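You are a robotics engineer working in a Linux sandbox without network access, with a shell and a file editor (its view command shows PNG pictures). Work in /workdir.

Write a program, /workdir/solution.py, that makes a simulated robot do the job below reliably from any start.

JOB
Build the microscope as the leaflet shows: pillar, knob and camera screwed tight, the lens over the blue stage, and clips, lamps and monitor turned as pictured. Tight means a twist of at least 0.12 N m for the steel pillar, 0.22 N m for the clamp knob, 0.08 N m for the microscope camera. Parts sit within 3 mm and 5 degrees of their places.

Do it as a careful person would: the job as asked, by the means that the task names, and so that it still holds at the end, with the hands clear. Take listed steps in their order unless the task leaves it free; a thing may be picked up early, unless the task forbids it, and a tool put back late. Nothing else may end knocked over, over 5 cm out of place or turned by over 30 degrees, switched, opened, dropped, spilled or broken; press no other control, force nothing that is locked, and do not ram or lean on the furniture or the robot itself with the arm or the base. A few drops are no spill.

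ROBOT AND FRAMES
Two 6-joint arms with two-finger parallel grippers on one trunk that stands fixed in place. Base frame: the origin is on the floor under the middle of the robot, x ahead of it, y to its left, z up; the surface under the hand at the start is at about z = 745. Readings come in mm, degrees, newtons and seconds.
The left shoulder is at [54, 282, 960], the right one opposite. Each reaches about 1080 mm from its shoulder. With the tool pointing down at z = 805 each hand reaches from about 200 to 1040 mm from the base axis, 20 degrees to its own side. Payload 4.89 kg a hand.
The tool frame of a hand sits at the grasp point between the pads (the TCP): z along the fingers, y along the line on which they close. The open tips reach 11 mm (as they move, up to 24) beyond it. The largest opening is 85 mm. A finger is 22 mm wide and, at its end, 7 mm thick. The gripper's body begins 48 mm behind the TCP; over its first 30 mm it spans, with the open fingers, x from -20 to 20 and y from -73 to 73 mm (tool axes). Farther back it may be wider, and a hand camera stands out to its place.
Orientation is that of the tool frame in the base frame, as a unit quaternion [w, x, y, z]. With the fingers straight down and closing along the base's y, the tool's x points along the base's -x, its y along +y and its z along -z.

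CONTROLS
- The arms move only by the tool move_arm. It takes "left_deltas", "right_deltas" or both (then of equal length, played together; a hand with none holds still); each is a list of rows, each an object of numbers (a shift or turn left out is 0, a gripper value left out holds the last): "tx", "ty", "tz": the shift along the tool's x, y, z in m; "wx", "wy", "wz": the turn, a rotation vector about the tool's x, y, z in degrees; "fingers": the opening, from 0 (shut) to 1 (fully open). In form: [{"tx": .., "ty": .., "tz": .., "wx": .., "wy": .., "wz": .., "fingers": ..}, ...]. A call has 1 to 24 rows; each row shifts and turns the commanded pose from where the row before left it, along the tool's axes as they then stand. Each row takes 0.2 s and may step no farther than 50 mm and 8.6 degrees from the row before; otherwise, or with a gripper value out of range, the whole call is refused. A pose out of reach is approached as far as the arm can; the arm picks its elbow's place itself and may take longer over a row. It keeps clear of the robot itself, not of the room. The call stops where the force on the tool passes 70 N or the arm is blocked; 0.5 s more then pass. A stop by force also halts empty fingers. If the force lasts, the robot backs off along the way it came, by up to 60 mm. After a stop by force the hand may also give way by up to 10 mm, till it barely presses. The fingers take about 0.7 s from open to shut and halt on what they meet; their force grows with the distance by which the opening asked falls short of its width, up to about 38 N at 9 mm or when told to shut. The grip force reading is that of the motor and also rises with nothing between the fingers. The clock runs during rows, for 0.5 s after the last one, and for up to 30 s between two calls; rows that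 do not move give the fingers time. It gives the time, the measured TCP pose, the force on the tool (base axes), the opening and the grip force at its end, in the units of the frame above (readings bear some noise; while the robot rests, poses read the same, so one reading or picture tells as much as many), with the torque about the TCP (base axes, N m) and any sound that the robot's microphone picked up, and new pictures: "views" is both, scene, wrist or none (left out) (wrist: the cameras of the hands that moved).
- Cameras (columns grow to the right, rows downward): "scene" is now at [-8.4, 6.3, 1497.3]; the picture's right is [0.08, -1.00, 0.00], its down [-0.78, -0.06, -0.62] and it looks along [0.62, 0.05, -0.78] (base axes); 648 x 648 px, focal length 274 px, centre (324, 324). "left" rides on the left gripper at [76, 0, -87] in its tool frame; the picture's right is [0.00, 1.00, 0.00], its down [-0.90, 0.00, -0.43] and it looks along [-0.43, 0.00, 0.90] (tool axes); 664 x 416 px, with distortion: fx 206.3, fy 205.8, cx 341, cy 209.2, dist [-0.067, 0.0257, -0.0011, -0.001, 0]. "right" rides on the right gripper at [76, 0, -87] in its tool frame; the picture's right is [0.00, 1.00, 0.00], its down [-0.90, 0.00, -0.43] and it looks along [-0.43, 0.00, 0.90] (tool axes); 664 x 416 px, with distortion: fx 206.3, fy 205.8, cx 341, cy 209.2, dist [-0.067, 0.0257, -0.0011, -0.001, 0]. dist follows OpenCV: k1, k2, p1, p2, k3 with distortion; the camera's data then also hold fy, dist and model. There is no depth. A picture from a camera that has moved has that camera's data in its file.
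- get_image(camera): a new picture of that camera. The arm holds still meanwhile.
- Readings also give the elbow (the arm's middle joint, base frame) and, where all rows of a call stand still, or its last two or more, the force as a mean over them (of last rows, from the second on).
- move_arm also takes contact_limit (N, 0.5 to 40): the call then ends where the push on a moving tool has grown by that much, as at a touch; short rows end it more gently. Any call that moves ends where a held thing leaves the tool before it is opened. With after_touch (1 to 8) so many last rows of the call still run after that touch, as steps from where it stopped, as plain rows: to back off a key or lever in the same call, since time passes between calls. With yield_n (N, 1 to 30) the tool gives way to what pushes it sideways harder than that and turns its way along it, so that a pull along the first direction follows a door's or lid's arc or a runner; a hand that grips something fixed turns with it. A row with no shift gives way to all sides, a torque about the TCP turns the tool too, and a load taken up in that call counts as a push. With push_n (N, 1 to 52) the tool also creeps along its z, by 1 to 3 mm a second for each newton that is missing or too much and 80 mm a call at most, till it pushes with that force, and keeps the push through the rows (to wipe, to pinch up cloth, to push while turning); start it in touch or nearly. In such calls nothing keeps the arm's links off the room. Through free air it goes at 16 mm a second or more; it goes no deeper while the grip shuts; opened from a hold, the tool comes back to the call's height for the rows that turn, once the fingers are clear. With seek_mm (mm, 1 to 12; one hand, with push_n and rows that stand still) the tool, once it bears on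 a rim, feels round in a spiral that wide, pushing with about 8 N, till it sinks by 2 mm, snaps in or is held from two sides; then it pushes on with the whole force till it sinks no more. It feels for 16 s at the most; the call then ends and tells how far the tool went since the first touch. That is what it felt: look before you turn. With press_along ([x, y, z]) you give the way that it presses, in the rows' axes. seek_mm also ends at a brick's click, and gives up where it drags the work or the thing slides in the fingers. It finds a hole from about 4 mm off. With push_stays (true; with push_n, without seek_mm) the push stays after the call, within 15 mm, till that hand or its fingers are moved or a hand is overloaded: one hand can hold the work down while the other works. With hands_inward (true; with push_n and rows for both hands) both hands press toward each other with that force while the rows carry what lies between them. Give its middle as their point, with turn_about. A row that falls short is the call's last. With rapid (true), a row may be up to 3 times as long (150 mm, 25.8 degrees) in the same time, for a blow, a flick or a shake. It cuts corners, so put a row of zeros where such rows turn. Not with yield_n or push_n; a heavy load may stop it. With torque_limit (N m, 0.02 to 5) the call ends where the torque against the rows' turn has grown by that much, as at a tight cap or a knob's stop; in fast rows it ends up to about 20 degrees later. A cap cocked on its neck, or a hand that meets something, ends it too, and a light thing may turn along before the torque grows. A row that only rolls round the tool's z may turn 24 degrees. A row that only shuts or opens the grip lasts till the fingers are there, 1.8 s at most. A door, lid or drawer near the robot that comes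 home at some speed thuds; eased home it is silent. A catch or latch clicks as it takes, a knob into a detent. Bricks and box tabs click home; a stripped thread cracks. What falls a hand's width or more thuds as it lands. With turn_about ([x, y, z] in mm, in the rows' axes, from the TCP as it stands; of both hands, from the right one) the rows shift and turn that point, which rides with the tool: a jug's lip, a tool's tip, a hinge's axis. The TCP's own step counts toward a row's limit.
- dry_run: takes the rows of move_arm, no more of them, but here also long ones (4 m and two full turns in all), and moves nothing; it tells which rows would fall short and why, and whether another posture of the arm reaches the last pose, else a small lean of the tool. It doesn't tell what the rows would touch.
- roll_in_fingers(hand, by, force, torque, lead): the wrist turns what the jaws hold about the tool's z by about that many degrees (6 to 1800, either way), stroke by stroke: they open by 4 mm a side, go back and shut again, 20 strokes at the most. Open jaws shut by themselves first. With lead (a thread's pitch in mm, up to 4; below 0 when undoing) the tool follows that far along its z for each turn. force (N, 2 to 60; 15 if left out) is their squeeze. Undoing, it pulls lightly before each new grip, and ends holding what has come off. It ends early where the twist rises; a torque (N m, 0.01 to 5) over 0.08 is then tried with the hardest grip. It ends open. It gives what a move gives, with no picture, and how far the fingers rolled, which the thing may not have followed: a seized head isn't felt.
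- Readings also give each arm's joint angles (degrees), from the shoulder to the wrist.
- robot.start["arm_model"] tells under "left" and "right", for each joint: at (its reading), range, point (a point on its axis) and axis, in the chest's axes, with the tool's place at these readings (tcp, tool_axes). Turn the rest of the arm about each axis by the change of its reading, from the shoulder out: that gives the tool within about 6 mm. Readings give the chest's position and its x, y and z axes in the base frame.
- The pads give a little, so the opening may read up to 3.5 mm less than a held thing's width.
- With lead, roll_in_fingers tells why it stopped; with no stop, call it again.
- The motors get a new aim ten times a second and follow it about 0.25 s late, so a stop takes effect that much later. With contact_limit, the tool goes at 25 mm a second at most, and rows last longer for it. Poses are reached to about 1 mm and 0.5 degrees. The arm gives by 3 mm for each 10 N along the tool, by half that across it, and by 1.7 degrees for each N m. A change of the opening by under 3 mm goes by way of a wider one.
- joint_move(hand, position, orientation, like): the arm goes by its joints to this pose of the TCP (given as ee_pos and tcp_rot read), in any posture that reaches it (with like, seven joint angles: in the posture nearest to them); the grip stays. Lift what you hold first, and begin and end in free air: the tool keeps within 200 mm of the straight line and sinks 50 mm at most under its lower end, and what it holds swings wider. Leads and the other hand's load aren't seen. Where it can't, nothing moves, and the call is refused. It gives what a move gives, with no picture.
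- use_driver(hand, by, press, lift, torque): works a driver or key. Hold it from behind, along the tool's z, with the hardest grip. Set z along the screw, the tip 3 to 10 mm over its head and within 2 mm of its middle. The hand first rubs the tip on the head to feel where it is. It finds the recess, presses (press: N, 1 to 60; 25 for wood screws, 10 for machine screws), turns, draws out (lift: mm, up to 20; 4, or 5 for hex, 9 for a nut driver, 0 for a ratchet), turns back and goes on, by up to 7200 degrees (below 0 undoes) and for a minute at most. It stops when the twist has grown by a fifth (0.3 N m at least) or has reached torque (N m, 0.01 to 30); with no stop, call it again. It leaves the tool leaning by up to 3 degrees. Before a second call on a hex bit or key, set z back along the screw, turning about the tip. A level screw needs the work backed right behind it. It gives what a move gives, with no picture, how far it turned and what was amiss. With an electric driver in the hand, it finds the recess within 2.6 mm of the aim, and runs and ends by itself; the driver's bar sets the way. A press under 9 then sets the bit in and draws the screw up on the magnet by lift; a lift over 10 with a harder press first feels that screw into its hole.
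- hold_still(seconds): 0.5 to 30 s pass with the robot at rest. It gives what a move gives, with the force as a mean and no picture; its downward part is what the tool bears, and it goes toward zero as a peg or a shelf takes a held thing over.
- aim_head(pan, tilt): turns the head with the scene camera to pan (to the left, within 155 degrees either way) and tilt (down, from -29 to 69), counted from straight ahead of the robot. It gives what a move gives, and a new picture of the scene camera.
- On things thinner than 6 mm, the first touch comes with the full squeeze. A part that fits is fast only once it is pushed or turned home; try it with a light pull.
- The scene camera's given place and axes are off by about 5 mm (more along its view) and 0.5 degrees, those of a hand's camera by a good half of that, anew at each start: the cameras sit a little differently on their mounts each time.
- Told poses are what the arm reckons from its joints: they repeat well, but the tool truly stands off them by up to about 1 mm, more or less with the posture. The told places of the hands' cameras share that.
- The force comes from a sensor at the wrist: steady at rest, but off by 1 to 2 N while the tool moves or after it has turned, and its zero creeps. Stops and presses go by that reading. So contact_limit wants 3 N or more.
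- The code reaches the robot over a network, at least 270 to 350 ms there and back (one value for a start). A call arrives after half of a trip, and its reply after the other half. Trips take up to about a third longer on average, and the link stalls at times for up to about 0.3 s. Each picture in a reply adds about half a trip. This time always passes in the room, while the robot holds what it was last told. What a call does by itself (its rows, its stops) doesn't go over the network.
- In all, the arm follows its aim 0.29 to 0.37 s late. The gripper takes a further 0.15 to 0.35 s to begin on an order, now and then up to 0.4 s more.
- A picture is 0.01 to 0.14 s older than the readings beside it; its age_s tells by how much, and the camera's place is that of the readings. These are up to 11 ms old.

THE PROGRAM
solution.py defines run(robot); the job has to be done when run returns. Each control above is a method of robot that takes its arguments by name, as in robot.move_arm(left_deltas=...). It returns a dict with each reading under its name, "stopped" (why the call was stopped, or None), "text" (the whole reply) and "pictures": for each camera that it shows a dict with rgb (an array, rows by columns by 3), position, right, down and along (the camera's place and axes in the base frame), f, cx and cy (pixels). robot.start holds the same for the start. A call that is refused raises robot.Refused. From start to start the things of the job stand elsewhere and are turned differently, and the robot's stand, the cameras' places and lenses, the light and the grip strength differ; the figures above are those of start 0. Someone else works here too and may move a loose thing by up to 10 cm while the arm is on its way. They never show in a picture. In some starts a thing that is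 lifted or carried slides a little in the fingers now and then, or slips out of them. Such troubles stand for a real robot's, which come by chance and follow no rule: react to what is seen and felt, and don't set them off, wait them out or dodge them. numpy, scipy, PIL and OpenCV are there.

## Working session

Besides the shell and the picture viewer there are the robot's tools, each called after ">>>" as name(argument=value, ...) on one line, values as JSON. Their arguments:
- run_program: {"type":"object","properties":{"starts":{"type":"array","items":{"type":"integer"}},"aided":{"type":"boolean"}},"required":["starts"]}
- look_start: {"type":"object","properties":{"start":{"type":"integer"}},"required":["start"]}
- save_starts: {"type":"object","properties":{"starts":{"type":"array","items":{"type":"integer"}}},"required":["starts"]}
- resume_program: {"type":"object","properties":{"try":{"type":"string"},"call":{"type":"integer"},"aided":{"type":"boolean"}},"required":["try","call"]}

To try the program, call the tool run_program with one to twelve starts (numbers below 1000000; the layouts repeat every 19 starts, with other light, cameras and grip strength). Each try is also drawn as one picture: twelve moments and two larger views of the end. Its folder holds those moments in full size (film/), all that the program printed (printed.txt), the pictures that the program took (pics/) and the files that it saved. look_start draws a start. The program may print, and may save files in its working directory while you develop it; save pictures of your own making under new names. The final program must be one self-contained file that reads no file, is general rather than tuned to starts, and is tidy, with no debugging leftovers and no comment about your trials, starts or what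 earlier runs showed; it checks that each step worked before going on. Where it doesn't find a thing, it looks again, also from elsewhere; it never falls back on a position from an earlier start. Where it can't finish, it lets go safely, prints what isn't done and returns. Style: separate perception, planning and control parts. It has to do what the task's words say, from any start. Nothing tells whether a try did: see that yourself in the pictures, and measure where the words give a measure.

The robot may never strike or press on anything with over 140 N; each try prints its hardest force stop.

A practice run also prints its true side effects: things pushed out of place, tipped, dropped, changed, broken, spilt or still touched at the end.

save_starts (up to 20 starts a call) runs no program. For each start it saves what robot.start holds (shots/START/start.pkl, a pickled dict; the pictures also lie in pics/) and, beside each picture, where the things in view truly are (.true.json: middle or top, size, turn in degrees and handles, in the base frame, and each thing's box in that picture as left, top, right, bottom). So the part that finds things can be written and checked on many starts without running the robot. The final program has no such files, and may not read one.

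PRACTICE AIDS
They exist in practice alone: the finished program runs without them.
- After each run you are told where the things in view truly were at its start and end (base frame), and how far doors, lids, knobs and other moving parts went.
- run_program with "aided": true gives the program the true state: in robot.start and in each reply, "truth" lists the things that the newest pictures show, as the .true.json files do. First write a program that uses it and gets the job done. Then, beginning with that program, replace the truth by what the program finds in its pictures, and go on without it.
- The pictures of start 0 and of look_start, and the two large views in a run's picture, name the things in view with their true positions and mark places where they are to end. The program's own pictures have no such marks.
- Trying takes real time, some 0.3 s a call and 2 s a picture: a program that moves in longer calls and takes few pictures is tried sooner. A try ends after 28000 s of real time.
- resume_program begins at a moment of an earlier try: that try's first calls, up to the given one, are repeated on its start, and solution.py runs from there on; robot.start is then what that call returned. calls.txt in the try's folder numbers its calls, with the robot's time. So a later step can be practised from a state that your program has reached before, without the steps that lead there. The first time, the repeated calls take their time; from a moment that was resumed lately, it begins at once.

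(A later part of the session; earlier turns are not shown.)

```bash
cd /workdir && cat dev/S.py dev/ld.py dev/rec.py dev/meas.py dev/xl.py solution.py
```

```text
# loads the solution's sources as one module, plus dev helpers
import glob as _g, sys
sys.path.insert(0,'/workdir/dev')
for _f in sorted(_g.glob('/workdir/src/*.py')): exec(compile(open(_f).read(),_f,'exec'))
from ld import *
from vw import grid as mosaic, gam
def q2T(d,h):
    q=d[h+'_tcp_rot']; T=shift(*d[h+'_ee_pos']); T[:3,:3]=Rotation.from_quat([q[1],q[2],q[3],q[0]]).as_matrix(); return T
def mkview(d,h,cam):
    hand=Body(gripper_shape(round(d[h+'_opening'])),q2T(d,h)) if h+'_opening' in d else None
    v=View(d['pictures'][h],cam,hand); v.reply=d; v.name=h; return v
def fileview(run,n,cams):
    import json
    f=_g.glob(f'{rundir(run)}/pics/{n:03d}_*.png')[0]; h=f.split('_')[-1][:-4]
    p=json.load(open(f[:-4]+'.json')); p['rgb']=cv2.imread(f)[:,:,::-1].copy()
    T=told_pose(p)@turn(-90*Z)@turn(25.5*Y)@shift(-76,0,86.5)
    v=View(p,cams[h],Body(gripper_shape(85),T)); v.name=h; return v
def draw(v,bodies,c=None,size=None,n=400,others=(),label='',match=True):
    c=bodies[0].middle if c is None else np.array(c,float); size=size or bodies[0].shape.reach*2.4
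    a=unit(c-v.eye); d=norm(c-v.eye); r=np.cross(a,Z)
    if norm(r)<0.3: r=-v.pose[:3,0]-a*(-v.pose[:3,0]@a)
    r=unit(r); dn=np.cross(a,r); u=(np.arange(n)-(n-1)/2)*size/n
    im=gam(sample(v.rgb,v.project(c+u[None,:,None]*r+u[:,None,None]*dn),cv2.INTER_CUBIC)[:,:,::-1]).copy()
    for b in bodies:
        o=Outline(b,v,[x for x in others if x is not b])
        if not o.count: continue
        o.match(2); q=o.points-v.eye; z=q@a
        for x,y,m,ql in zip(q@r/z*d*n/size+(n-1)/2,q@dn/z*d*n/size+(n-1)/2,o.miss,o.quality):
            if abs(x)<5000 and abs(y)<5000: cv2.circle(im,(int(x*16),int(y*16)),14,(0,255,0) if (abs(m)<0.7 and ql>0.3) or not match else (0,0,255),-1,cv2.LINE_AA,4)
    cv2.putText(im,label,(3,13),0,0.45,(0,255,255),1)
    return im
import pickle,glob,cv2,numpy as np
np.set_printoptions(precision=2,suppress=True,linewidth=200)
def rundir(run): return sorted(glob.glob(f'/workdir/runs/{int(run):03d}_*'))[0]
def reply(run,n):
    d=pickle.load(open(f'{rundir(run)}/rec/{n:04d}.pkl','rb'))
    for p in d.get('pictures',{}).values(): p['rgb']=cv2.imdecode(p['rgb'],1)
    return d
def replies(run):
    return [reply(run,n) for n in range(len(glob.glob(rundir(run)+'/rec/*.pkl')))]
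import pickle as _pk, time as _tm, os as _os
class Recorder:
    """dev only: saves every reply"""
    def __init__(s,robot):
        s._r=robot; s.start=robot.start; s.Refused=robot.Refused; s.n=0
        _os.makedirs('rec',exist_ok=True); s._log=open('replies.txt','w'); s._save('start',{},robot.start)
    def _save(s,name,kw,r):
        d=dict(r); d['call']=(name,kw)
        if d.get('pictures'):
            import cv2
            for c,p in d['pictures'].items(): p['tag']=s.n
            d['pictures']={c:dict(p,rgb=cv2.imencode('.png',p['rgb'])[1]) for c,p in d['pictures'].items()}
        _pk.dump(d,open(f'rec/{s.n:04d}.pkl','wb'))
        k={a:(b if not a.endswith('deltas') else f'{len(b)} rows') for a,b in kw.items()}
        s._log.write(f'#### {s.n} {name} {k}\n{r.get("text")}\n'); s._log.flush()
        s.n+=1
    def __getattr__(s,name):
        f=getattr(s._r,name)
        def g(**kw):
            try: r=f(**kw)
            except s.Refused as e:
                s._save(name,kw,dict(text='REFUSED '+str(e),refused=str(e))); raise
            s._save(name,kw,r); return r
        return g
from S import *
def measure(make,par,insts,fixed=(),searches=(5,4,3,3,2,2,1.5,1.5,1.5),psig=2.0,play=(5,5,.05,.05,.05,5),jit=0.4,show=True):
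    """insts: list of [pose, views, (play)]; per-view jitter is estimated too"""
    keys=[k for k in par if k not in fixed]; p0=dict(par); par=dict(par); nk=len(keys)
    nv=sum(len(i[1]) for i in insts); N=nk+6*len(insts)+3*nv; tot=np.zeros(N)
    sig=np.r_[[psig]*nk,np.concatenate([i[2] if len(i)>2 else play for i in insts]),[jit]*(3*nv)]
    for s in searches:
        sh=Shape(make(**par),1.5); ds=[Shape(make(**{**par,k:par[k]+1e-3}),1.5) for k in keys]
        A=np.diag(1/sig**2); b=-A@tot; vi=0; out=[]
        for ii,inst in enumerate(insts):
            ax=shift(*inst[0][:3,3]); T=ax@twist(tot[nk+6*ii:nk+6*ii+6])@inverse(ax)@inst[0]
            for v in inst[1]:
                j=nk+6*len(insts)+3*vi; vi+=1
                B=Body(sh,shift(*tot[j:j+3])@T); o=Outline(B,v); out.append((v,B,T,tot[j:j+3]))
                if o.count<5: continue
                o.match(s); eye=carry(inverse(B.pose),v.eye); P=sh.outline(eye)[0]
                idx=cKDTree(P).query(o.local)[1]; J=np.zeros((o.count,N))
                for k,d in enumerate(ds):
                    Q=d.outline(eye)[0]
                    if len(Q)==len(P): J[:,k]=(((Q-P)[idx]/1e-3)@T[:3,:3].T*o.pull).sum(1)
                J[:,nk+6*ii:nk+6*ii+6]=o.rows(ax); J[:,j:j+3]=o.pull
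                W=J.T*o.weight/(0.3*s)**2; A+=W@J; b+=W@o.miss
        tot+=np.linalg.solve(A,b)
        for k,key in enumerate(keys): par[key]=p0[key]+tot[k]
    sd=np.sqrt(np.diag(np.linalg.inv(A)))
    print(' '.join(f'{k}={par[k]:.2f}({sd[i]:.2f})' for i,k in enumerate(keys)))
    last=None
    for v,B,T,j in out:
        if T is not last: print('  pose',T[:3,3],'yaw %.1f tilt %.1f'%(heading(T[:3,0]),angle_between(T[:3,2],Z)),end=' '); last=T
    print(np.round([agreement(B,[v]) for v,B,T,j in out],2))
    return par,out
cams={h:Camera() for h in ('left','right')}
cams['left'].offset=twist([-2.5,.55,6.0,-.1,-.25,.16]); cams['right'].offset=twist([-1.55,-1.09,6.5,-.08,-.05,.07])
def base(top=19,hw=85,y0=-78.5,y1=127.5,soft=2.5,cor=15,rr=33,rb=29.5,rh=21.5,cx=52,cr=2.7,ch=30.8,lx=66,ly=52,lr=3.1,lh=36.8,by=100,br=20,bh=27,sr=4.1,sh=38.8,bot=3):
    s=[Block((-hw,hw),(y0,y1),(bot,top),soft=soft,corner=cor),post(top,rh,rr,bore=rb),post(top,bh,br,at=(0,by)),post(bh,sh,sr,at=(0,by))]
    for k in (-1,1): s+=[post(top,ch,cr,at=(k*cx,0)),post(top,lh,lr,at=(k*lx,ly))]
    return s
import inspect
def defaults(f): return {k:v.default for k,v in inspect.signature(f).parameters.items()}
def calib(V,cam,T,sh,searches=(5,4,3,2,2,1.5,1.5,1.5)):
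    B=Body(sh,T)
    for s in searches:
        A=np.diag(1/np.r_[5,5,5,1,1,5,5,5,5,1,1,1.]**2); b=np.zeros(12); ax=shift(*B.middle)
        for o in outlines_of(B,V):
            o.match(s); J=np.hstack([o.rows(ax),-o.rows(o.view.pose)]); W=J.T*o.weight; A+=W@J; b+=W@o.miss
        d=np.linalg.solve(A,b); B.pose=ax@twist(d[:6])@inverse(ax)@B.pose; cam.offset=cam.offset@twist(d[6:])
    print('base',B.pose[:3,3],B.pose[:3,2]*57.3,'cam',cam.offset[:3,3],rotvec_of(cam.offset),agreement(B,V))
    return B.pose
cams['left'].offset=twist([-2.85,.65,5.9,-.07,-.17,.16]); cams['right'].offset=twist([-1.5,-1.25,6.4,-.12,-.03,0.0])
def clip(r=7,h=18,bore=2.9,w=4.5,L=36,z0=6.2,z1=7.2):
    return [post(0,h,r,bore=bore),Block((5,L),(-w,w),(z0,z1))]
def lamp(r=8.5,h=26,h2=30,r2=4,nr=3,n1=61,bx=3,bz=68,cx=14,cz=75,hx=19,hz=73,ex=30.5,ez=61,hr=7.8,tr=3.5,tl=5,bore=3.4):
    d=unit([ex-hx,0,ez-hz]); a=np.array([hx,0,hz])
    return [post(0,h,r,bore=bore,rims='a'),post(h,h2,r,end_radius=r2,rims='b'),post(h2,n1,nr,rims=''),Rod((0,0,n1),(bx,0,bz),nr,rims=''),Rod((bx,0,bz),(cx,0,cz),nr,rims=''),
            Rod(a-d*tl,a,tr,end_radius=hr,rims=''),Rod(a,(ex,0,ez),hr,rims='b')]
def disc(r=29,h=6,bore=0): return [post(0,h,r,bore=bore)]
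def arm(r=20,h=40,bore=10.4,L=100,rr=24,rb=17.4,rh=26,w=11,bh=26,kw=7.5,kh=12,kl=87,px=80,pr=3,ph=32,ny=50,nz=13,nr=10.5,n0=13,n1=26):
    return [post(0,h,r,bore=bore),post(0,rh,rr,at=(0,-L),bore=rb),Block((-w,w),(-L+19,-14),(0,bh)),Block((14,kl),(-kw,kw),(0,kh)),post(kh,ph,pr,at=(px,0))]+[Rod((s*n0,-ny,nz),(s*n1,-ny,nz),nr) for s in(-1,1)]
def lens(r=17,c0=60,c1=72,cr=23,nr=14.5,nh=87,tr=12.5,h=92):
    return [post(0,c0,r),post(c0,c1,cr),post(c1,nh,nr),post(nh,h,tr)]
def camera(w=22,z0=6,z1=45,soft=2,r=17,bore=13):
    return [Block((-w,w),(-w,w),(z0,z1),soft=soft),post(0,z0,r,bore=bore)]
def pillar(r=10,h=130,sr=4,sh=146): return [post(0,h,r),post(h,sh,sr)]
def monitor(r=8,h=48,w=54,y0=-8,y1=8,top=118,soft=1.5): return [post(0,h,r),Block((-w,w),(y0,y1),(h,top),soft=soft)]
# experiment helpers
import sys; sys.path.insert(0,'/workdir/dev')
from meas import *
from rec import Recorder
DOWN=frame(-X,-Z,ORIGIN)
def at(p,yaw=0): return shift(*p)@turn(yaw*Z)@DOWN
class A:
    def __init__(s,robot,h):
        s.r=robot;s.h=h;s.note(robot.start);s.aim=s.pose; s.Refused=robot.Refused; s.kin=Kinematics(reply(5,0)['arm_model'][h],np.array([0,0,960.]))
    def note(s,d):
        s.d=d;s.pose=q2T(d,s.h);s.w=d[s.h+'_opening'];s.f=np.array(d[s.h+'_wrist_force'])
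    def say(s,tag=''):
        keys=('clock','left_','right_','chest','head','left joints','right joints')
        print(tag,'p',s.pose[:3,3],'yaw %.1f'%heading(-s.pose[:3,0]),'w',s.w,'gf',s.d[s.h+'_grasp_force'],'f',s.f,'t',s.d[s.h+'_torque'],[l.replace("the force on the tool changed by as much as was asked","F").split("; the commanded")[0][:200] for l in s.d['text'].split('\n') if not l.startswith(keys)])
    def rows(s,rows,**k):
        s.note(s.r.move_arm(**{s.h+'_deltas':rows},**k))
        if s.d['stopped'] or 'push_n' in k or 'yield_n' in k: s.aim=s.pose
        return s.d
    def go(s,*Ts,step=40,ang=8,w=None,**k):
        P=[];a=s.aim
        for T in Ts:
            for Q in (s.kin.route(a,T) if gap(a,T)[1]>20 else [T]):
                assert s.kin.posture(Q,0), Q
                P+=between(a,Q,step,ang);a=Q
        for i in range(0,len(P),24):
            rows=[]
            for T in P[i:i+24]:
                D=inverse(s.aim)@T; s.aim=T
                rows.append(dict(zip(('tx','ty','tz','wx','wy','wz'),map(float,[*D[:3,3]/1000,*rotvec_of(D)]))))
            if w is not None: rows[0]['fingers']=w/85
            s.rows(rows,**{a:b for a,b in k.items() if a!='views' or i+24>=len(P)})
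            if s.d['stopped'] or 'out of reach' in s.d['text']:
                if 'contact_limit' not in k: s.say('STOP')
                break
        return s.d
    def grip(s,w): return s.rows([{'fingers':w/85},{},{}])
    def up(s,dz,**k): return s.go(shift(z=dz)@s.aim,**k)
    def look(s,T=None,**k):
        d=s.go(T,views='wrist',**k) if T is not None else s.rows([{}],views='wrist')
        v=mkview(d,s.h,cams[s.h]); v.tool=v.told@turn(-90*Z)@turn(25.5*Y)@shift(-76.2,0,86 if s.h=='left' else 87.1); return v
    def roll(s,**k):
        s.note(s.r.roll_in_fingers(hand=s.h,**k)); s.aim=s.pose; s.say('roll')
    def truth(s,*names):
        print('   T',[(t['name'],t['centre'],t['yaw'],t['tilt'],t['foot_top_z']) for t in s.d['truth'] if any(n in t['name'] for n in names)])
    def pick(s,p,tipz,width,yaw=0,z=950):
        g=at([p[0],p[1],tipz+tip_reach(width)],yaw)
        s.go(at([*s.aim[:2,3],max(z,s.aim[2,3])],heading(-s.aim[:3,0])),at([p[0],p[1],z],yaw),shift(z=25)@g,w=min(85,width+20)); s.go(g,step=8); s.rows([{'fingers':max(0,width+d)/85} for d in (12,6,2,-2,-6,-12,-12,-12)]); s.say('picked')
        s.up(25,step=8); s.go(at([p[0],p[1],z],yaw))
BL=shift(446.0,22.27,744.5)@turn(95*Z); BR=shift(445.33,22.29,745.7)@turn(95*Z)
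import sys; sys.path.insert(0,'/workdir/dev')
from xl import *
def put(H,c,tipz,w,yaw,travel,z,name,*more):
    g=at([c[0],c[1],c[2]+tipz+tip_reach(w)],yaw)
    H.go(at([*H.aim[:2,3],z],heading(-H.aim[:3,0])),at([c[0],c[1],z],yaw)); H.look(shift(z=travel+6)@g); H.go(shift(z=-3)@g,step=max(1,travel/40),contact_limit=5,views='wrist'); H.say('%s left %.1f'%(name,H.pose[2,3]-g[2,3])); H.truth(name,*more)
    if H.pose[2,3]-g[2,3]>8:
        H.rows([{}]*4,push_n=10,seek_mm=3); H.say('seek left %.1f'%(H.pose[2,3]-g[2,3]))
        H.up(g[2,3]-3-H.pose[2,3],step=3,contact_limit=6,views='wrist'); H.say('left %.1f'%(H.pose[2,3]-g[2,3])); H.truth(name,*more)
def run(robot):
    robot=Recorder(robot); L=A(robot,'left'); R=A(robot,'right')
    L.pick([370,265],760.5,33,z=900)
    put(L,carry(BL,[0,100,157]),0,33,0,16,980,'washer'); L.grip(45); L.up(50,views='wrist'); L.truth('washer')
    L.go(at([450,420,1000]))
    R.pick([305.2,-239.9],745.6+6,35,z=980)
    put(R,carry(BR,[0,100,160]),6,35,90,13,980,'knob')
    for i in range(5):
        R.roll(by=720,force=30,torque=0.3,lead=1.25); done='twist' in R.d['text']; R.look(); R.truth('knob','arm','base','pillar')
        if done: break
    R.grip(55); R.up(50,views='wrist')
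    R.pick([601,49.7],745.7+63,46,z=960)
    put(R,carry(BR,[0,0,80]),63,46,0,62,1010,'lens','arm'); R.grip(60); R.up(70,views='wrist'); R.truth('lens')
    R.pick([649.7,-198.8],745.6+12,44,yaw=9.3,z=1000)
    put(R,[520,-440,745.6],12,44,-90,5,980,'camera'); R.grip(64); R.up(60)
    c=np.array([520,-440,767.6]); g=turn(45*X,c)@at(c+[0,0,12],-90)
    R.go(g@shift(z=-50)); R.go(g,step=10); R.grip(0); R.say('tilted'); R.up(80)
    g2=shift(z=4)@turn(-90*X,c)@g; R.go(shift(z=80)@g2,shift(z=8)@g2); R.go(shift(z=-3)@g2,step=1,contact_limit=5); R.grip(64); R.go(g2@shift(z=-60),views='wrist'); R.truth('camera')
    R.go(at([520,-440,900],0))
    v=R.look(at([560,-440,850],0)); b=fit(Body(Shape(camera(r=16,bore=12.3,z1=46,soft=3)),shift(520,-440,745.6)),[v],[3,3,.01,.01,.01,5]); print(b.pose[:3,3],heading(b.pose[:3,0]))
    R.pick(b.pose[:2,3],745.6+24,44,yaw=0,z=900)
    put(R,carry(BR,[0,0,167]),24,44,95,6,1010,'camera')
    for i in range(3):
        R.roll(by=720,force=30,torque=0.13,lead=0.8); done='twist' in R.d['text']; R.look(); R.truth('camera','lens','arm','base')
        if done: break
    R.grip(80); R.up(50,views='wrist'); R.go(at([450,-400,1030]))
    L.pick([571.84,325],754.5+95,16,yaw=-90,z=1000)
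    put(L,carry(BL,[78.5,100,131]),95,16,95,18,1080,'monitor'); L.grip(40); L.up(50,views='wrist'); L.truth('monitor')
    L.go(at([450,420,1080]))
```

View /workdir/start0/pics/000_scene.png

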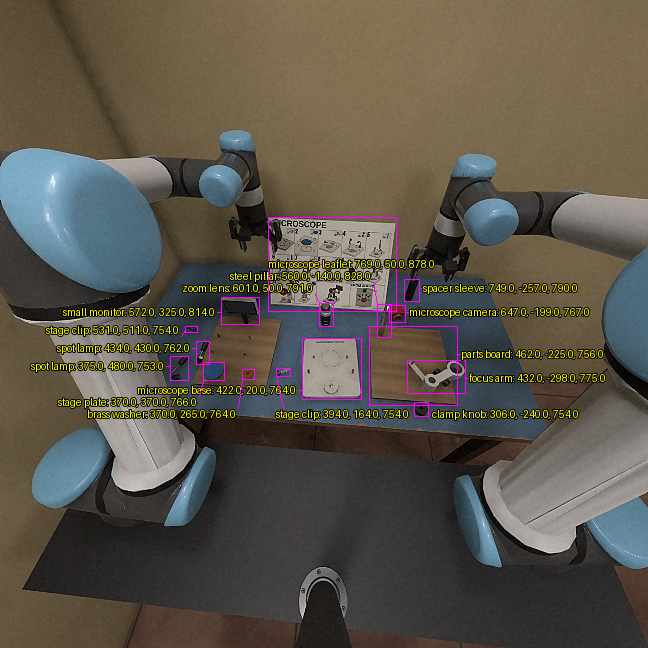

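```bash
cd /workdir && cat runs/009_start0/printed.txt | cut -c1-600; cat runs/009_start0/calls.txt | tail -80 | cut -c1-140; ls runs/009_start0 runs/009_start0/film
```

```text
picked p [370.  264.5 784.8] yaw 0.1 w 34.1 gf 37.5 f [-0.2  4.3 -1.7] t [-0.59, -0.03, -0.01] []
washer left -0.2 p [346.5  13.2 925. ] yaw 0.1 w 34.1 gf 37.6 f [-0.7  0.2  5.3] t [-0.02, 0.05, 0.0] []
   T [('brass washer', [347.0, 13.0, 905.0], -90.0, 0, [903.0, 906.0])]
   T [('brass washer', [347.0, 13.0, 904.0], -91.0, 2, [902.0, 906.0])]
picked p [ 305.8 -239.3  776.2] yaw -0.3 w 35.6 gf 37.5 f [-1.6  1.1  1.3] t [-0.17, -0.13, 0.04] []
knob left 13.6 p [347.5  13.7 948.8] yaw 89.7 w 35.6 gf 37.3 f [-0.1 -0.3  0.7] t [0.04, -0.02, -0.01] ['stopped in row 10 (right hand): F']
   T [('clamp knob', [348.0, 14.0, 927.0], 174.0, 0, [918.0, 937.0])]
seek left 8.1 p [345.9  13.5 943.3] yaw 89.8 w 35.6 gf 37.6 f [-0.3 -0.5  1.1] t [-0.01, -0.07, 0.0] ['the right tool went since the first touch: [-1.7, -0.4, -5.3]', 'stopped in row 4 (right hand): it sank and bears again, or is held from two sides']
left 8.1 p [345.9  13.4 943.3] yaw 89.8 w 35.6 gf 37.6 f [0.1 0.2 0.6] t [-0.03, -0.01, 0.01] ['stopped in row 3 (right hand): F']
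   T [('clamp knob', [346.0, 13.0, 922.0], 174.0, 0, [912.0, 931.0])]
roll p [345.8  13.2 941. ] yaw -90.0 w 53.6 gf 0.0 f [-1.5  2.5 -4. ] t [-0.28, -0.22, 0.1] ['fingers rolled: 720.0', 'strokes: 5']
   T [('microscope base', [422.0, 20.0, 764.0], 95.0, 0, [745.0, 784.0]), ('focus arm', [395.0, 48.0, 881.0], 95.0, 2, [858.0, 903.0]), ('steel pillar', [346.0, 13.0, 845.0], 0.0, 0, [772.0, 918.0]), ('clamp knob', [346.0, 13.0, 919.0], 174.0, 0, [910.0, 929.0])]
roll p [345.7  12.7 940.2] yaw -89.7 w 53.6 gf 0.1 f [-1.8  2.5 -4.1] t [-0.29, -0.26, 0.09] ['fingers rolled: 720.0', 'strokes: 5']
   T [('microscope base', [422.0, 20.0, 764.0], 95.0, 0, [745.0, 784.0]), ('focus arm', [395.0, 48.0, 881.0], 95.0, 2, [858.0, 903.0]), ('steel pillar', [346.0, 13.0, 845.0], 0.0, 0, [772.0, 918.0]), ('clamp knob', [346.0, 13.0, 917.0], 173.0, 0, [907.0, 926.0])]
roll p [345.5  12.7 938.8] yaw -89.2 w 53.3 gf 0.1 f [-2.1  2.3 -4.1] t [-0.26, -0.3, 0.1] ['fingers rolled: 720.0', 'strokes: 5']
   T [('microscope base', [422.0, 20.0, 764.0], 95.0, 0, [745.0, 784.0]), ('focus arm', [395.0, 48.0, 882.0], 94.0, 0, [861.0, 902.0]), ('steel pillar', [346.0, 13.0, 845.0], 0.0, 0, [772.0, 918.0]), ('clamp knob', [346.0, 13.0, 914.0], 171.0, 0, [905.0, 924.0])]
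roll p [345.3  12.3 939.5] yaw 73.9 w 52.4 gf 0.1 f [ 0.2  0.4 -0.4] t [-0.07, 0.04, 0.01] ['fingers rolled: 8.0', 'strokes: 2', 'stopped: the twist at the wrist rose to the torque asked for']
   T [('microscope base', [422.0, 20.0, 764.0], 95.0, 0, [745.0, 784.0]), ('focus arm', [395.0, 47.0, 882.0], 94.0, 0, [862.0, 902.0]), ('steel pillar', [346.0, 13.0, 845.0], 0.0, 0, [772.0, 918.0]), ('clamp knob', [346.0, 13.0, 914.0], 148.0, 0, [905.0, 924.0])]
picked p [601.1  49.  831.6] yaw -0.1 w 45.6 gf 36.6 f [-1.   1.5 -1.5] t [-0.15, -0.14, 0.06] []
lens left -0.1 p [446.   21.8 910.6] yaw -0.1 w 45.6 gf 36.6 f [ 0.1  0.1 -1.4] t [-0.02, 0.02, 0.01] []
   T [('focus arm', [395.0, 48.0, 882.0], 95.0, 0, [862.0, 902.0]), ('zoom lens', [445.0, 22.0, 870.0], 62.0, 0, [824.0, 917.0])]
   T [('zoom lens', [445.0, 22.0, 870.0], 62.0, 0, [824.0, 916.0])]
picked p [ 649.4 -199.4  783. ] yaw 8.9 w 44.0 gf 36.8 f [0.2 0.  0.6] t [0.02, 0.05, -0.01] []
camera left 3.1 p [ 519.3 -439.9  783. ] yaw -90.1 w 44.0 gf 36.7 f [-0.2  0.   0.1] t [-0.03, -0.09, 0.01] ['stopped in row 14 (right hand): F']
   T [('microscope camera', [519.0, -438.0, 767.0], 0.0, 90, [745.0, 789.0])]
tilted p [ 519.6 -448.8  776.2] yaw -90.1 w 44.0 gf 37.3 f [ 0.5  0.3 -1.1] t [0.07, 0.05, 0.03] []
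   T [('microscope camera', [519.0, -441.0, 768.0], 0.0, 0, [745.0, 791.0])]
[ 518.82 -440.76  745.6 ] -0.17662501576466558
picked p [ 519.3 -441.1  791.7] yaw -0.0 w 44.0 gf 36.5 f [ 1.1 -0.6  1.5] t [0.04, 0.16, -0.05] []
camera left 1.4 p [444.6  22.6 960.4] yaw 94.9 w 44.0 gf 37.1 f [-0.3 -0.5  0.7] t [0.01, -0.02, 0.02] ['stopped in row 13 (right hand): F']
   T [('microscope camera', [445.0, 22.0, 937.0], 95.0, 0, [914.0, 960.0])]
roll p [445.4  22.3 959.5] yaw -84.6 w 65.1 gf 0.1 f [-1.6  2.7 -4.3] t [-0.31, -0.24, 0.11] ['fingers rolled: 720.0', 'strokes: 5']
   T [('microscope base', [422.0, 20.0, 764.0], 95.0, 0, [745.0, 784.0]), ('focus arm', [395.0, 48.0, 882.0], 95.0, 0, [861.0, 902.0]), ('zoom lens', [445.0, 23.0, 870.0], 28.0, 0, [823.0, 916.0]), ('microscope camera', [445.0, 23.0, 935.0], 95.0, 0, [912.0, 958.0])]
roll p [445.7  22.2 959.6] yaw -84.9 w 65.1 gf 0.2 f [-2.3  2.5 -3.8] t [-0.3, -0.32, 0.11] ['fingers rolled: 720.0', 'strokes: 5']
   T [('microscope base', [422.0, 20.0, 764.0], 95.0, 0, [745.0, 784.0]), ('focus arm', [395.0, 48.0, 882.0], 95.0, 0, [861.0, 902.0]), ('zoom lens', [445.0, 22.0, 870.0], 43.0, 0, [823.0, 916.0]), ('microscope camera', [445.0, 22.0, 935.0], 95.0, 0, [911.0, 958.0])]
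roll p [446.2  22.6 960.6] yaw -84.4 w 65.1 gf 0.1 f [-2.2  2.6 -4.5] t [-0.29, -0.33, 0.1] ['fingers rolled: 720.0', 'strokes: 5']
   T [('microscope base', [422.0, 20.0, 764.0], 95.0, 0, [745.0, 784.0]), ('focus arm', [395.0, 48.0, 882.0], 95.0, 0, [861.0, 902.0]), ('zoom lens', [446.0, 22.0, 870.0], 46.0, 0, [823.0, 916.0]), ('microscope camera', [446.0, 22.0, 934.0], 96.0, 0, [911.0, 958.0])]
picked p [571.3 325.  873.7] yaw -89.8 w 16.1 gf 37.5 f [-1.2  4.3 -0.6] t [-0.63, -0.18, -0.03] []
monitor left -0.7 p [340.   91.  994.5] yaw 94.9 w 16.1 gf 37.3 f [-0.1  0.1  0.1] t [0.0, -0.02, 0.01] ['stopped in row 3 (left hand): F']
   T [('small monitor', [340.0, 91.0, 935.0], 95.0, 0, [876.0, 994.0])]
   T [('small monitor', [340.0, 91.0, 935.0], 95.0, 0, [876.0, 994.0])]
103 403.6 s move_arm
104 406.4 s move_arm
105 408.3 s move_arm
106 410.3 s move_arm
107 414.7 s move_arm
108 415.9 s move_arm
109 419.0 s move_arm
110 424.1 s move_arm
111 425.5 s move_arm
112 472.2 s roll_in_fingers
113 473.4 s move_arm
114 529.9 s roll_in_fingers
115 531.1 s move_arm
116 589.2 s roll_in_fingers
117 590.4 s move_arm
118 614.2 s roll_in_fingers
119 615.4 s move_arm
120 617.9 s move_arm
121 619.3 s move_arm
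122 624.4 s move_arm
123 626.2 s move_arm
124 629.6 s move_arm
125 631.4 s move_arm
126 633.0 s move_arm
127 635.4 s move_arm
128 636.6 s move_arm
129 642.7 s move_arm
130 648.1 s move_arm
131 650.3 s move_arm
132 651.7 s move_arm
133 655.7 s move_arm
134 657.5 s move_arm
135 660.6 s move_arm
136 662.4 s move_arm
137 664.4 s move_arm
138 669.6 s move_arm
139 671.6 s move_arm
140 675.5 s move_arm
141 677.9 s move_arm
142 679.3 s move_arm
143 682.5 s move_arm
144 684.6 s move_arm
145 686.6 s move_arm
146 688.0 s move_arm
147 693.4 s move_arm
148 696.9 s move_arm
149 698.9 s move_arm
150 700.4 s move_arm
151 706.2 s move_arm
152 707.6 s move_arm
153 710.2 s move_arm
154 712.1 s move_arm
155 715.5 s move_arm
156 717.3 s move_arm
157 718.9 s move_arm
158 724.1 s move_arm
159 725.4 s move_arm
160 729.0 s move_arm
161 775.5 s roll_in_fingers
162 776.7 s move_arm
163 834.1 s roll_in_fingers
164 835.3 s move_arm
165 891.6 s roll_in_fingers
166 892.8 s move_arm
167 895.0 s move_arm
168 896.5 s move_arm
169 901.5 s move_arm
170 907.5 s move_arm
171 909.3 s move_arm
172 912.4 s move_arm
173 914.2 s move_arm
174 915.8 s move_arm
175 921.6 s move_arm
176 924.3 s move_arm
177 925.7 s move_arm
178 931.7 s move_arm
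179 933.4 s move_arm
180 935.6 s move_arm
181 937.0 s move_arm
182 942.2 s move_arm
runs/009_start0:
calls.txt
film
film.png
pics
printed.txt
rec
replies.txt
solution.py

runs/009_start0/film:
00_286s.png
01_323s.png
02_342s.png
03_382s.png
04_425s.png
05_472s.png
06_589s.png
07_624s.png
08_693s.png
09_834s.png
10_892s.png
11_942s.png
```

View /workdir/runs/009_start0/film.png

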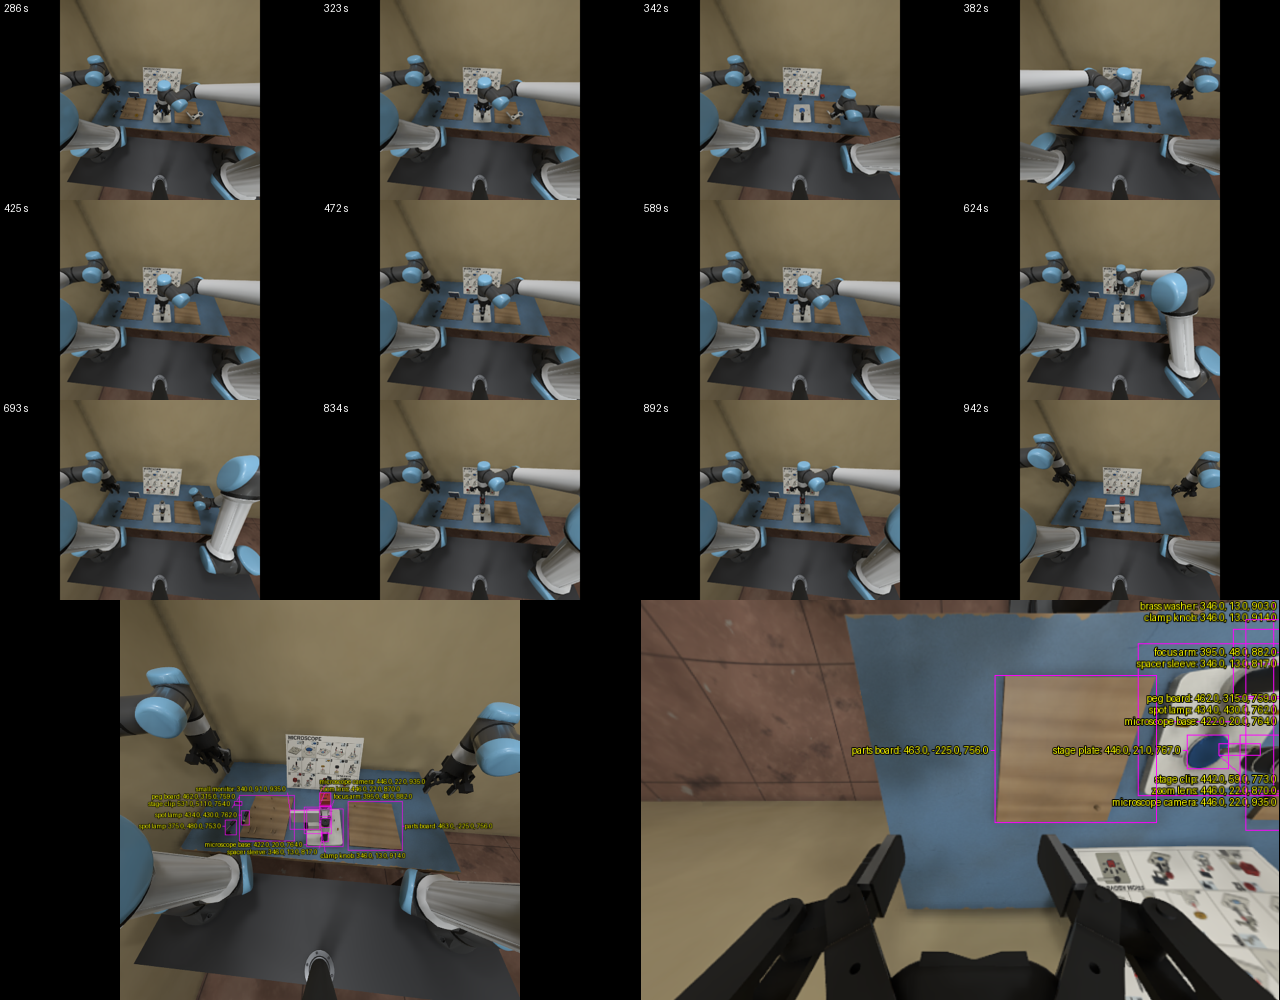

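```bash
cd /workdir && cat tab.py && python3 tab.py | cut -c1-260 | head -60; cat dev/vw.py dev/mont.py; python3 -c "
import json;print(json.dumps(json.load(open('shots/0/pics/000_scene.true.json')))[:1500])"; ls shots/0 shots/0/pics
```

```text
import json,glob,collections
D=collections.defaultdict(list)
for s in range(19):
    seen=set()
    for c in ['scene','left','right']:
        for t in json.load(open(f'shots/{s}/pics/000_{c}.true.json'))['things']:
            k=(t['name'],tuple(t['centre']))
            if k in seen: continue
            seen.add(k)
            D[t['name']].append((s,t))
for n,l in D.items():
    print('==',n, set(tuple(t['size']) for s,t in l), set(k for s,t in l for k in t)-{'name','centre','size','yaw','tilt','foot_top_z','box'})
    print('; '.join(f"{s}:{int(t['centre'][0])},{int(t['centre'][1])},{int(t['centre'][2])} y{int(t['yaw'])} t{t['tilt']}" for s,t in l))
== microscope base {(170.0, 206.0, 39.0)} set()
0:422,20,764 y95 t0; 1:595,34,764 y-95 t0; 2:531,68,764 y-77 t0; 3:591,87,764 y-92 t0; 4:412,32,764 y-61 t0; 5:516,-29,764 y-97 t0; 6:371,-36,764 y98 t0; 7:522,29,764 y-101 t0; 8:585,-19,764 y-96 t0; 9:557,7,764 y-93 t0; 10:461,-31,764 y-90 t0; 11:540,-24,764 
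== stage plate {(58.0, 58.0, 6.0)} set()
0:370,370,766 y-90 t0; 1:520,320,766 y-90 t0; 2:461,371,766 y-92 t0; 3:470,420,766 y-90 t0; 4:345,370,766 y-87 t0; 5:450,270,766 y-94 t0; 6:331,360,766 y-98 t0; 7:399,402,766 y-87 t0; 8:557,271,766 y-91 t0; 9:515,303,766 y-94 t0; 10:421,330,766 y-99 t0; 11:440
== stage clip {(43.0, 14.0, 18.0)} set()
0:394,164,754 y-58 t0; 0:531,511,754 y78 t0; 1:730,435,754 y-136 t0; 1:441,238,754 y-166 t0; 2:609,495,754 y-41 t0; 2:449,212,764 y21 t0; 3:759,329,754 y-46 t0; 3:474,222,754 y-83 t0; 4:698,339,754 y157 t0; 4:431,414,764 y-83 t0; 5:661,308,764 y173 t0; 5:432,1
== spot lamp {(44.0, 17.0, 79.0)} set()
0:375,480,753 y-110 t90; 0:434,430,762 y-109 t100; 1:584,398,758 y-145 t104; 1:789,247,753 y-76 t90; 2:541,287,763 y72 t90; 2:366,242,753 y-2 t90; 3:365,326,753 y-5 t90; 3:576,533,753 y143 t90; 4:394,205,759 y-76 t95; 4:499,233,763 y-174 t90; 5:734,153,753 y-1
== spacer sleeve {(30.0, 30.0, 90.0)} set()
0:749,-257,790 y70 t0; 1:533,-121,790 y18 t0; 2:714,102,790 y167 t0; 3:417,-99,800 y-129 t0; 4:627,26,790 y-116 t0; 5:662,45,790 y180 t0; 6:291,-314,800 y16 t0; 7:675,-291,760 y90 t90; 8:754,-82,790 y-177 t0; 9:720,-269,790 y18 t0; 10:387,-154,790 y-149 t0; 11
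== focus arm {(113.0, 144.0, 40.0)} set()
0:432,-298,775 y33 t0; 1:510,-361,775 y-69 t0; 2:516,-318,775 y-72 t0; 3:404,-262,775 y-71 t0; 4:505,-458,765 y-22 t0; 5:470,-441,775 y-117 t0; 6:321,-416,775 y-167 t0; 7:457,-251,775 y-167 t0; 8:809,-432,779 y-145 t11; 9:438,-294,775 y-155 t0; 10:462,-444,775
== brass washer {(34.0, 32.0, 3.0)} set()
0:370,265,764 y-90 t0; 1:520,215,764 y-90 t0; 2:458,266,764 y-92 t0; 3:470,315,764 y-90 t0; 4:350,265,764 y-87 t0; 5:444,165,764 y-94 t0; 6:317,256,764 y-98 t0; 7:405,297,764 y-87 t0; 8:555,166,764 y-91 t0; 9:506,198,764 y-94 t0; 10:405,226,764 y-99 t0; 11:430
== zoom lens {(46.0, 46.0, 92.0)} set()
0:601,50,791 y62 t0; 1:765,-323,766 y91 t85; 2:538,-108,801 y-120 t0; 3:770,-336,791 y-62 t0; 4:581,-263,801 y-56 t0; 5:692,-145,791 y-118 t0; 6:522,-291,801 y-18 t0; 7:665,-387,791 y-176 t0; 8:488,-212,791 y-155 t0; 9:570,-433,791 y-52 t0; 10:759,-346,791 y-3
== small monitor {(108.0, 17.0, 118.0)} set()
0:572,325,814 y-90 t0; 1:722,275,814 y-90 t0; 2:662,320,814 y-92 t0; 3:672,375,814 y-90 t0; 4:549,334,814 y-87 t0; 5:649,212,814 y-94 t0; 6:525,288,814 y-98 t0; 7:603,368,814 y-87 t0; 8:758,222,814 y-91 t0; 9:713,242,814 y-94 t0; 10:614,254,814 y-99 t0; 11:637
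== steel pillar {(20.0, 20.0, 146.0)} set()
0:560,-140,828 y-90 t0; 1:671,-223,828 y-93 t0; 2:659,-126,828 y-91 t0; 3:630,-132,828 y-90 t0; 4:560,-140,828 y-90 t0; 5:660,-240,828 y-90 t0; 6:485,-222,828 y-80 t0; 7:581,-133,828 y-90 t0; 8:799,-242,828 y-92 t0; 9:632,-163,828 y-89 t0; 10:560,-240,828 y-90
== clamp knob {(36.0, 34.0, 19.0)} set()
0:306,-240,754 y84 t0; 1:448,112,754 y167 t0; 2:748,-247,754 y-106 t0; 3:447,7,754 y16 t0; 4:296,-213,754 y41 t0; 5:404,-221,754 y-5 t0; 6:557,20,754 y-23 t0; 7:283,-145,754 y31 t0; 8:631,-193,760 y-153 t42; 9:551,-183,764 y-12 t0; 10:680,-323,754 y104 t0; 11:
== microscope camera {(44.0, 44.0, 46.0)} set()
0:647,-199,767 y100 t90; 1:623,-128,768 y-116 t0; 2:379,-144,768 y83 t0; 3:545,-296,778 y-178 t0; 4:624,-133,769 y-134 t5; 5:743,-297,768 y101 t0; 6:439,-356,778 y-172 t0; 7:318,85,768 y38 t0; 8:609,-263,778 y11 t0; 9:795,-259,768 y120 t0; 10:277,-257,768 y-11
== parts board {(240.0, 265.0, 22.0)} set()
0:462,-225,756 y-90 t0; 1:569,-303,756 y-93 t0; 2:559,-209,756 y-91 t0; 3:532,-217,756 y-90 t0; 4:463,-225,756 y-90 t0; 5:563,-325,756 y-90 t0; 7:484,-217,756 y-90 t0; 8:699,-324,756 y-92 t0; 10:463,-325,756 y-90 t0; 11:560,-289,756 y-91 t0; 12:469,-219,756 y-
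== microscope leaflet {(420.0, 193.0, 265.0)} set()
0:769,50,878 y-90 t0; 4:777,33,878 y-90 t0; 6:710,-72,878 y-94 t0; 7:762,29,878 y-90 t0; 9:859,37,878 y-89 t0; 10:769,-50,878 y-90 t0; 11:817,-25,878 y-88 t0; 12:756,28,878 y-90 t0; 14:770,-49,878 y-90 t0; 15:854,32,878 y-94 t0
== peg board {(220.0, 265.0, 28.0)} set()
1:613,265,759 y-90 t0; 2:552,313,759 y-92 t0; 3:562,365,759 y-90 t0; 5:539,209,759 y-94 t0; 6:416,293,759 y-98 t0; 8:648,214,759 y-91 t0; 9:603,241,759 y-94 t0; 13:566,273,759 y-97 t0; 16:554,307,759 y-93 t0; 17:563,215,759 y-90 t0; 18:570,222,759 y-90 t0
import sys,cv2,numpy as np,json,glob,os
class Pic:
    def __init__(s,f):
        s.f=f; s.name=os.path.basename(f)[:-4]; s.im=cv2.imread(f); j=json.load(open(f[:-4]+'.json')); s.j=j
        s.p=np.array(j['position']); s.R=np.array([j['right'],j['down'],j['along']])
        s.fx=j['f']; s.fy=j.get('fy',j['f']); s.cx=j['cx']; s.cy=j['cy']; s.d=np.array(j.get('dist',[0]*5),float)
    def proj(s,P):
        c=(np.asarray(P,float)-s.p)@s.R.T
        x=c[...,0]/c[...,2];y=c[...,1]/c[...,2];r2=x*x+y*y;k1,k2,p1,p2,k3=s.d
        k=1+k1*r2+k2*r2*r2
        return np.stack([s.fx*(x*k+2*p1*x*y+p2*(r2+2*x*x))+s.cx-0.5, s.fy*(y*k+p1*(r2+2*y*y)+2*p2*x*y)+s.cy-0.5],-1)
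    def virt(s,c,size,n=400):
        a=np.array(c,float)-s.p; d=np.linalg.norm(a); a/=d
        r=np.cross(a,[0,0,1.]); 
        if np.linalg.norm(r)<0.05: r=-s.R[0]-a*(-s.R[0]@a)
        r/=np.linalg.norm(r); dn=np.cross(a,r)
        u=(np.arange(n)-(n-1)/2)*size/n
        P=np.array(c)+u[None,:,None]*r+u[:,None,None]*dn
        m=s.proj(P).astype(np.float32)
        im=cv2.remap(s.im,m[...,0],m[...,1],cv2.INTER_CUBIC)
        def pr(Q):
            q=(np.asarray(Q,float)-s.p); z=q@a
            return np.stack([q@r/z*d*n/size+(n-1)/2,q@dn/z*d*n/size+(n-1)/2],-1)
        return im,pr
def grid(ims,cols):
    h=max(i.shape[0] for i in ims);w=max(i.shape[1] for i in ims)
    rows=(len(ims)+cols-1)//cols
    M=np.zeros((rows*h,cols*w,3),np.uint8)
    for k,i in enumerate(ims): M[k//cols*h:k//cols*h+i.shape[0],k%cols*w:k%cols*w+i.shape[1]]=i
    return M
def gam(im,g=0.7): return (255*(im/255.)**g).astype(np.uint8)
def pics(run,nums):
    return [Pic(f) for n in nums for f in sorted(glob.glob(f'/workdir/runs/{run}*/pics/{int(n):03d}_*.png'))]
if __name__=='__main__':
    # vw.py out cols n  run:x,y,z:size:n1,n2 ...
    ims=[]
    for a in sys.argv[4:]:
        run,c,size,nums=a.split(':')
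        for p in pics(run,nums.split(',')):
            im,_=p.virt([float(v) for v in c.split(',')],float(size),int(sys.argv[3]))
            im=gam(im);cv2.putText(im,p.name,(4,14),0,0.45,(0,255,255),1); ims.append(im)
    cv2.imwrite(sys.argv[1],grid(ims,int(sys.argv[2])))
import sys,cv2,numpy as np
# mont.py out cols scale rot files...
out,cols,sc,rot=sys.argv[1],int(sys.argv[2]),float(sys.argv[3]),int(sys.argv[4])
ims=[]
for f in sys.argv[5:]:
    crop=None
    if ':' in f:
        f,c=f.split(':'); crop=[int(v) for v in c.split(',')]
    im=cv2.imread(f)
    if crop: im=im[crop[1]:crop[3],crop[0]:crop[2]]
    if rot: im=im[::-1,::-1]
    im=cv2.resize(im,None,fx=sc,fy=sc,interpolation=cv2.INTER_CUBIC if sc>1 else cv2.INTER_AREA)
    cv2.putText(im,f.split('/')[-1][:-4],(4,14),0,0.45,(0,255,255),1)
    ims.append(im)
h=max(i.shape[0] for i in ims);w=max(i.shape[1] for i in ims)
rows=(len(ims)+cols-1)//cols
M=np.zeros((rows*h,cols*w,3),np.uint8)
for k,i in enumerate(ims): M[k//cols*h:k//cols*h+i.shape[0],k%cols*w:k%cols*w+i.shape[1]]=i
cv2.imwrite(out,M)
{"time_s": 0.0, "things": [{"name": "microscope base", "centre": [422.0, 20.0, 764.0], "size": [170.0, 206.0, 39.0], "yaw": 95.0, "tilt": 0, "foot_top_z": [745.0, 784.0], "box": [302, 338, 361, 399]}, {"name": "stage plate", "centre": [370.0, 370.0, 766.0], "size": [58.0, 58.0, 6.0], "yaw": -90.0, "tilt": 0, "foot_top_z": [763.0, 769.0], "box": [203, 362, 224, 380]}, {"name": "stage clip", "centre": [394.0, 164.0, 754.0], "size": [43.0, 14.0, 18.0], "yaw": -58.0, "tilt": 0, "foot_top_z": [745.0, 763.0], "box": [276, 368, 290, 376]}, {"name": "spot lamp", "centre": [375.0, 480.0, 753.0], "size": [44.0, 17.0, 79.0], "yaw": -110.0, "tilt": 90, "foot_top_z": [744.0, 762.0], "box": [170, 356, 188, 380]}, {"name": "stage clip",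 "centre": [531.0, 511.0, 754.0], "size": [43.0, 14.0, 18.0], "yaw": 78.0, "tilt": 0, "foot_top_z": [745.0, 763.0], "box": [185, 326, 197, 332]}, {"name": "spot lamp", "centre": [434.0, 430.0, 762.0], "size": [44.0, 17.0, 79.0], "yaw": -109.0, "tilt": 100, "foot_top_z": [733.0, 791.0], "box": [196, 341, 209, 364]}, {"name": "spacer sleeve", "centre": [749.0, -257.0, 790.0], "size": [30.0, 30.0, 90.0], "yaw": 70.0, "tilt": 0, "foot_top_z": [745.0, 835.0], "box": [404, 279, 419, 301]}, {"name": "focus arm", "centre": [432.0, -298.0, 775.0], "size": [113.0, 144.0, 40.0], "yaw": 33.0, "tilt": 0, "foot_top_z": [755.0, 795.0], "box": [407, 360, 465, 393]}, {"name": "brass washer", "centre": [370.0, 265.0, 764.0], "size": [34.0, 32.0, 3.0], "yaw": -90.0, "tilt": 0, 
shots/0:
pics
start.pkl

shots/0/pics:
000_left.json
000_left.png
000_left.true.json
000_right.json
000_right.png
000_right.true.json
000_scene.json
000_scene.png
000_scene.true.json
```

```bash
cd /workdir && python3 tab.py | grep -A1 -E "base|lamp|leaflet" | grep -v '^--'; grep -n -A22 "roll_in" runs/009_start0/replies.txt | sed -n 70,100p | cut -c1-200
```

```text
== microscope base {(170.0, 206.0, 39.0)} set()
0:422,20,764 y95 t0; 1:595,34,764 y-95 t0; 2:531,68,764 y-77 t0; 3:591,87,764 y-92 t0; 4:412,32,764 y-61 t0; 5:516,-29,764 y-97 t0; 6:371,-36,764 y98 t0; 7:522,29,764 y-101 t0; 8:585,-19,764 y-96 t0; 9:557,7,764 y-93 t0; 10:461,-31,764 y-90 t0; 11:540,-24,764 y-106 t0; 12:503,40,764 y-1 t0; 13:531,15,764 y112 t0; 14:513,-77,764 y173 t0; 15:590,-25,764 y-85 t0; 16:623,3,764 y88 t0; 17:617,-25,764 y-1 t0; 18:615,-44,764 y-56 t0
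== spot lamp {(44.0, 17.0, 79.0)} set()
0:375,480,753 y-110 t90; 0:434,430,762 y-109 t100; 1:584,398,758 y-145 t104; 1:789,247,753 y-76 t90; 2:541,287,763 y72 t90; 2:366,242,753 y-2 t90; 3:365,326,753 y-5 t90; 3:576,533,753 y143 t90; 4:394,205,759 y-76 t95; 4:499,233,763 y-174 t90; 5:734,153,753 y-159 t90; 5:697,241,760 y88 t108; 6:577,275,759 y80 t106; 6:565,318,759 y35 t100; 7:542,394,763 y-77 t90; 7:288,294,753 y178 t90; 8:483,329,758 y-153 t104; 8:656,318,759 y-4 t82; 9:602,254,763 y-164 t90; 9:466,422,753 y179 t90; 10:466,188,763 y19 t90; 10:621,333,764 y171 t99; 11:334,366,753 y-2 t90; 11:534,332,763 y-123 t90; 12:346,466,753 y32 t90; 12:431,445,760 y171 t107; 13:701,68,753 y-9 t90; 13:733,300,755 y114 t95; 14:281,95,753 y-100 t90; 14:482,169,763 y41 t90; 15:587,164,760 y-10 t107; 15:580,275,763 y161 t90; 16:575,201,759 y31 t100; 16:401,176,759 y-45 t105; 17:411,242,759 y-131 t100; 17:542,173,763 y-169 t90; 18:393,264,753 y-62 t90; 18:392,168,753 y176 t90
== clamp knob {(36.0, 34.0, 19.0)} set()
0:306,-240,754 y84 t0; 1:448,112,754 y167 t0; 2:748,-247,754 y-106 t0; 3:447,7,754 y16 t0; 4:296,-213,754 y41 t0; 5:404,-221,754 y-5 t0; 6:557,20,754 y-23 t0; 7:283,-145,754 y31 t0; 8:631,-193,760 y-153 t42; 9:551,-183,764 y-12 t0; 10:680,-323,754 y104 t0; 11:354,-276,754 y58 t0; 12:420,-419,754 y-141 t0; 13:694,-307,764 y15 t0; 14:331,19,754 y62 t0; 15:495,134,754 y-62 t0; 16:427,87,754 y-11 t0; 17:454,-90,754 y74 t0; 18:436,50,754 y91 t0
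== microscope leaflet {(420.0, 193.0, 265.0)} set()
0:769,50,878 y-90 t0; 4:777,33,878 y-90 t0; 6:710,-72,878 y-94 t0; 7:762,29,878 y-90 t0; 9:859,37,878 y-89 t0; 10:769,-50,878 y-90 t0; 11:817,-25,878 y-88 t0; 12:756,28,878 y-90 t0; 14:770,-49,878 y-90 t0; 15:854,32,878 y-94 t0
638-chest axes: [[1.0, 0.0, 0.0], [0.0, 1.0, 0.0], [0.0, 0.0, 1.0]]
639-head pan, tilt: [4.6, 51.5]
--
666:#### 29 roll_in_fingers {'hand': 'right', 'by': 720, 'force': 30, 'torque': 0.3, 'lead': 1.25}
667-clock: 614.2
668-left_ee_pos: [449.6, 419.5, 999.6]
669-left_tcp_rot: [-0.001, -0.001, 1.0, 0.001]
670-left_wrist_force: [0.0, -0.1, 0.7]
671-left_mean force: [0.2, -0.13, 0.36]
672-left_torque: [0.0, 0.0, -0.02]
673-left_opening: 45.0
674-left_grasp_force: 0.0
675-left_joint angles: [-20.0, -14.1, 0.0, 123.5, 109.3, 90.1, -19.9]
676-left_elbow: [-35.0, 377.9, 1372.1]
677-right_ee_pos: [345.3, 12.3, 939.5]
678-right_tcp_rot: [0.005, -0.601, 0.799, -0.005]
679-right_wrist_force: [0.2, 0.4, -0.4]
680-right_mean force: [0.08, 0.25, -0.48]
681-right_torque: [-0.07, 0.04, 0.01]
682-right_opening: 52.4
683-right_grasp_force: 0.1
684-right_joint angles: [41.9, 8.3, 0.0, 112.3, 121.1, 90.6, -32.0]
685-right_elbow: [101.0, -374.0, 1380.9]
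686-chest position: [-0.1, -0.2, 959.9]
687-chest axes: [[1.0, 0.0, 0.0], [0.0, 1.0, 0.0], [0.0, 0.0, 1.0]]
688-head pan, tilt: [4.6, 51.5]
--
1637:#### 72 roll_in_fingers {'hand': 'right', 'by': 720, 'force': 30, 'torque': 0.13, 'lead': 0.8}
1638-clock: 775.5
1639-left_ee_pos: [449.6, 419.5, 999.6]
1640-left_tcp_rot: [-0.001, -0.001, 1.0, 0.001]
```

```bash
cd /workdir && ls runs/002_start1/pics runs/003_start0/pics | head -80 | tr '\n' ' '; ls pics /tmp/*.png 2>/dev/null | head -50 | tr '\n' ' '
```

```text
runs/002_start1/pics: 000_left.json 000_left.png 000_right.json 000_right.png 000_scene.json 000_scene.png  runs/003_start0/pics: 000_left.json 000_left.png 000_right.json 000_right.png 000_scene.json 000_scene.png 003_left.json 003_left.png 005_left.json 005_left.png 006_left.json 006_left.png 007_left.json 007_left.png 009_left.json 009_left.png 010_left.json 010_left.png 011_left.json 011_left.png 013_left.json 013_left.png 014_left.json 014_left.png 015_left.json 015_left.png 017_left.json 017_left.png 018_left.json 018_left.png /tmp/a.png /tmp/b.png /tmp/c.png  pics: 
```

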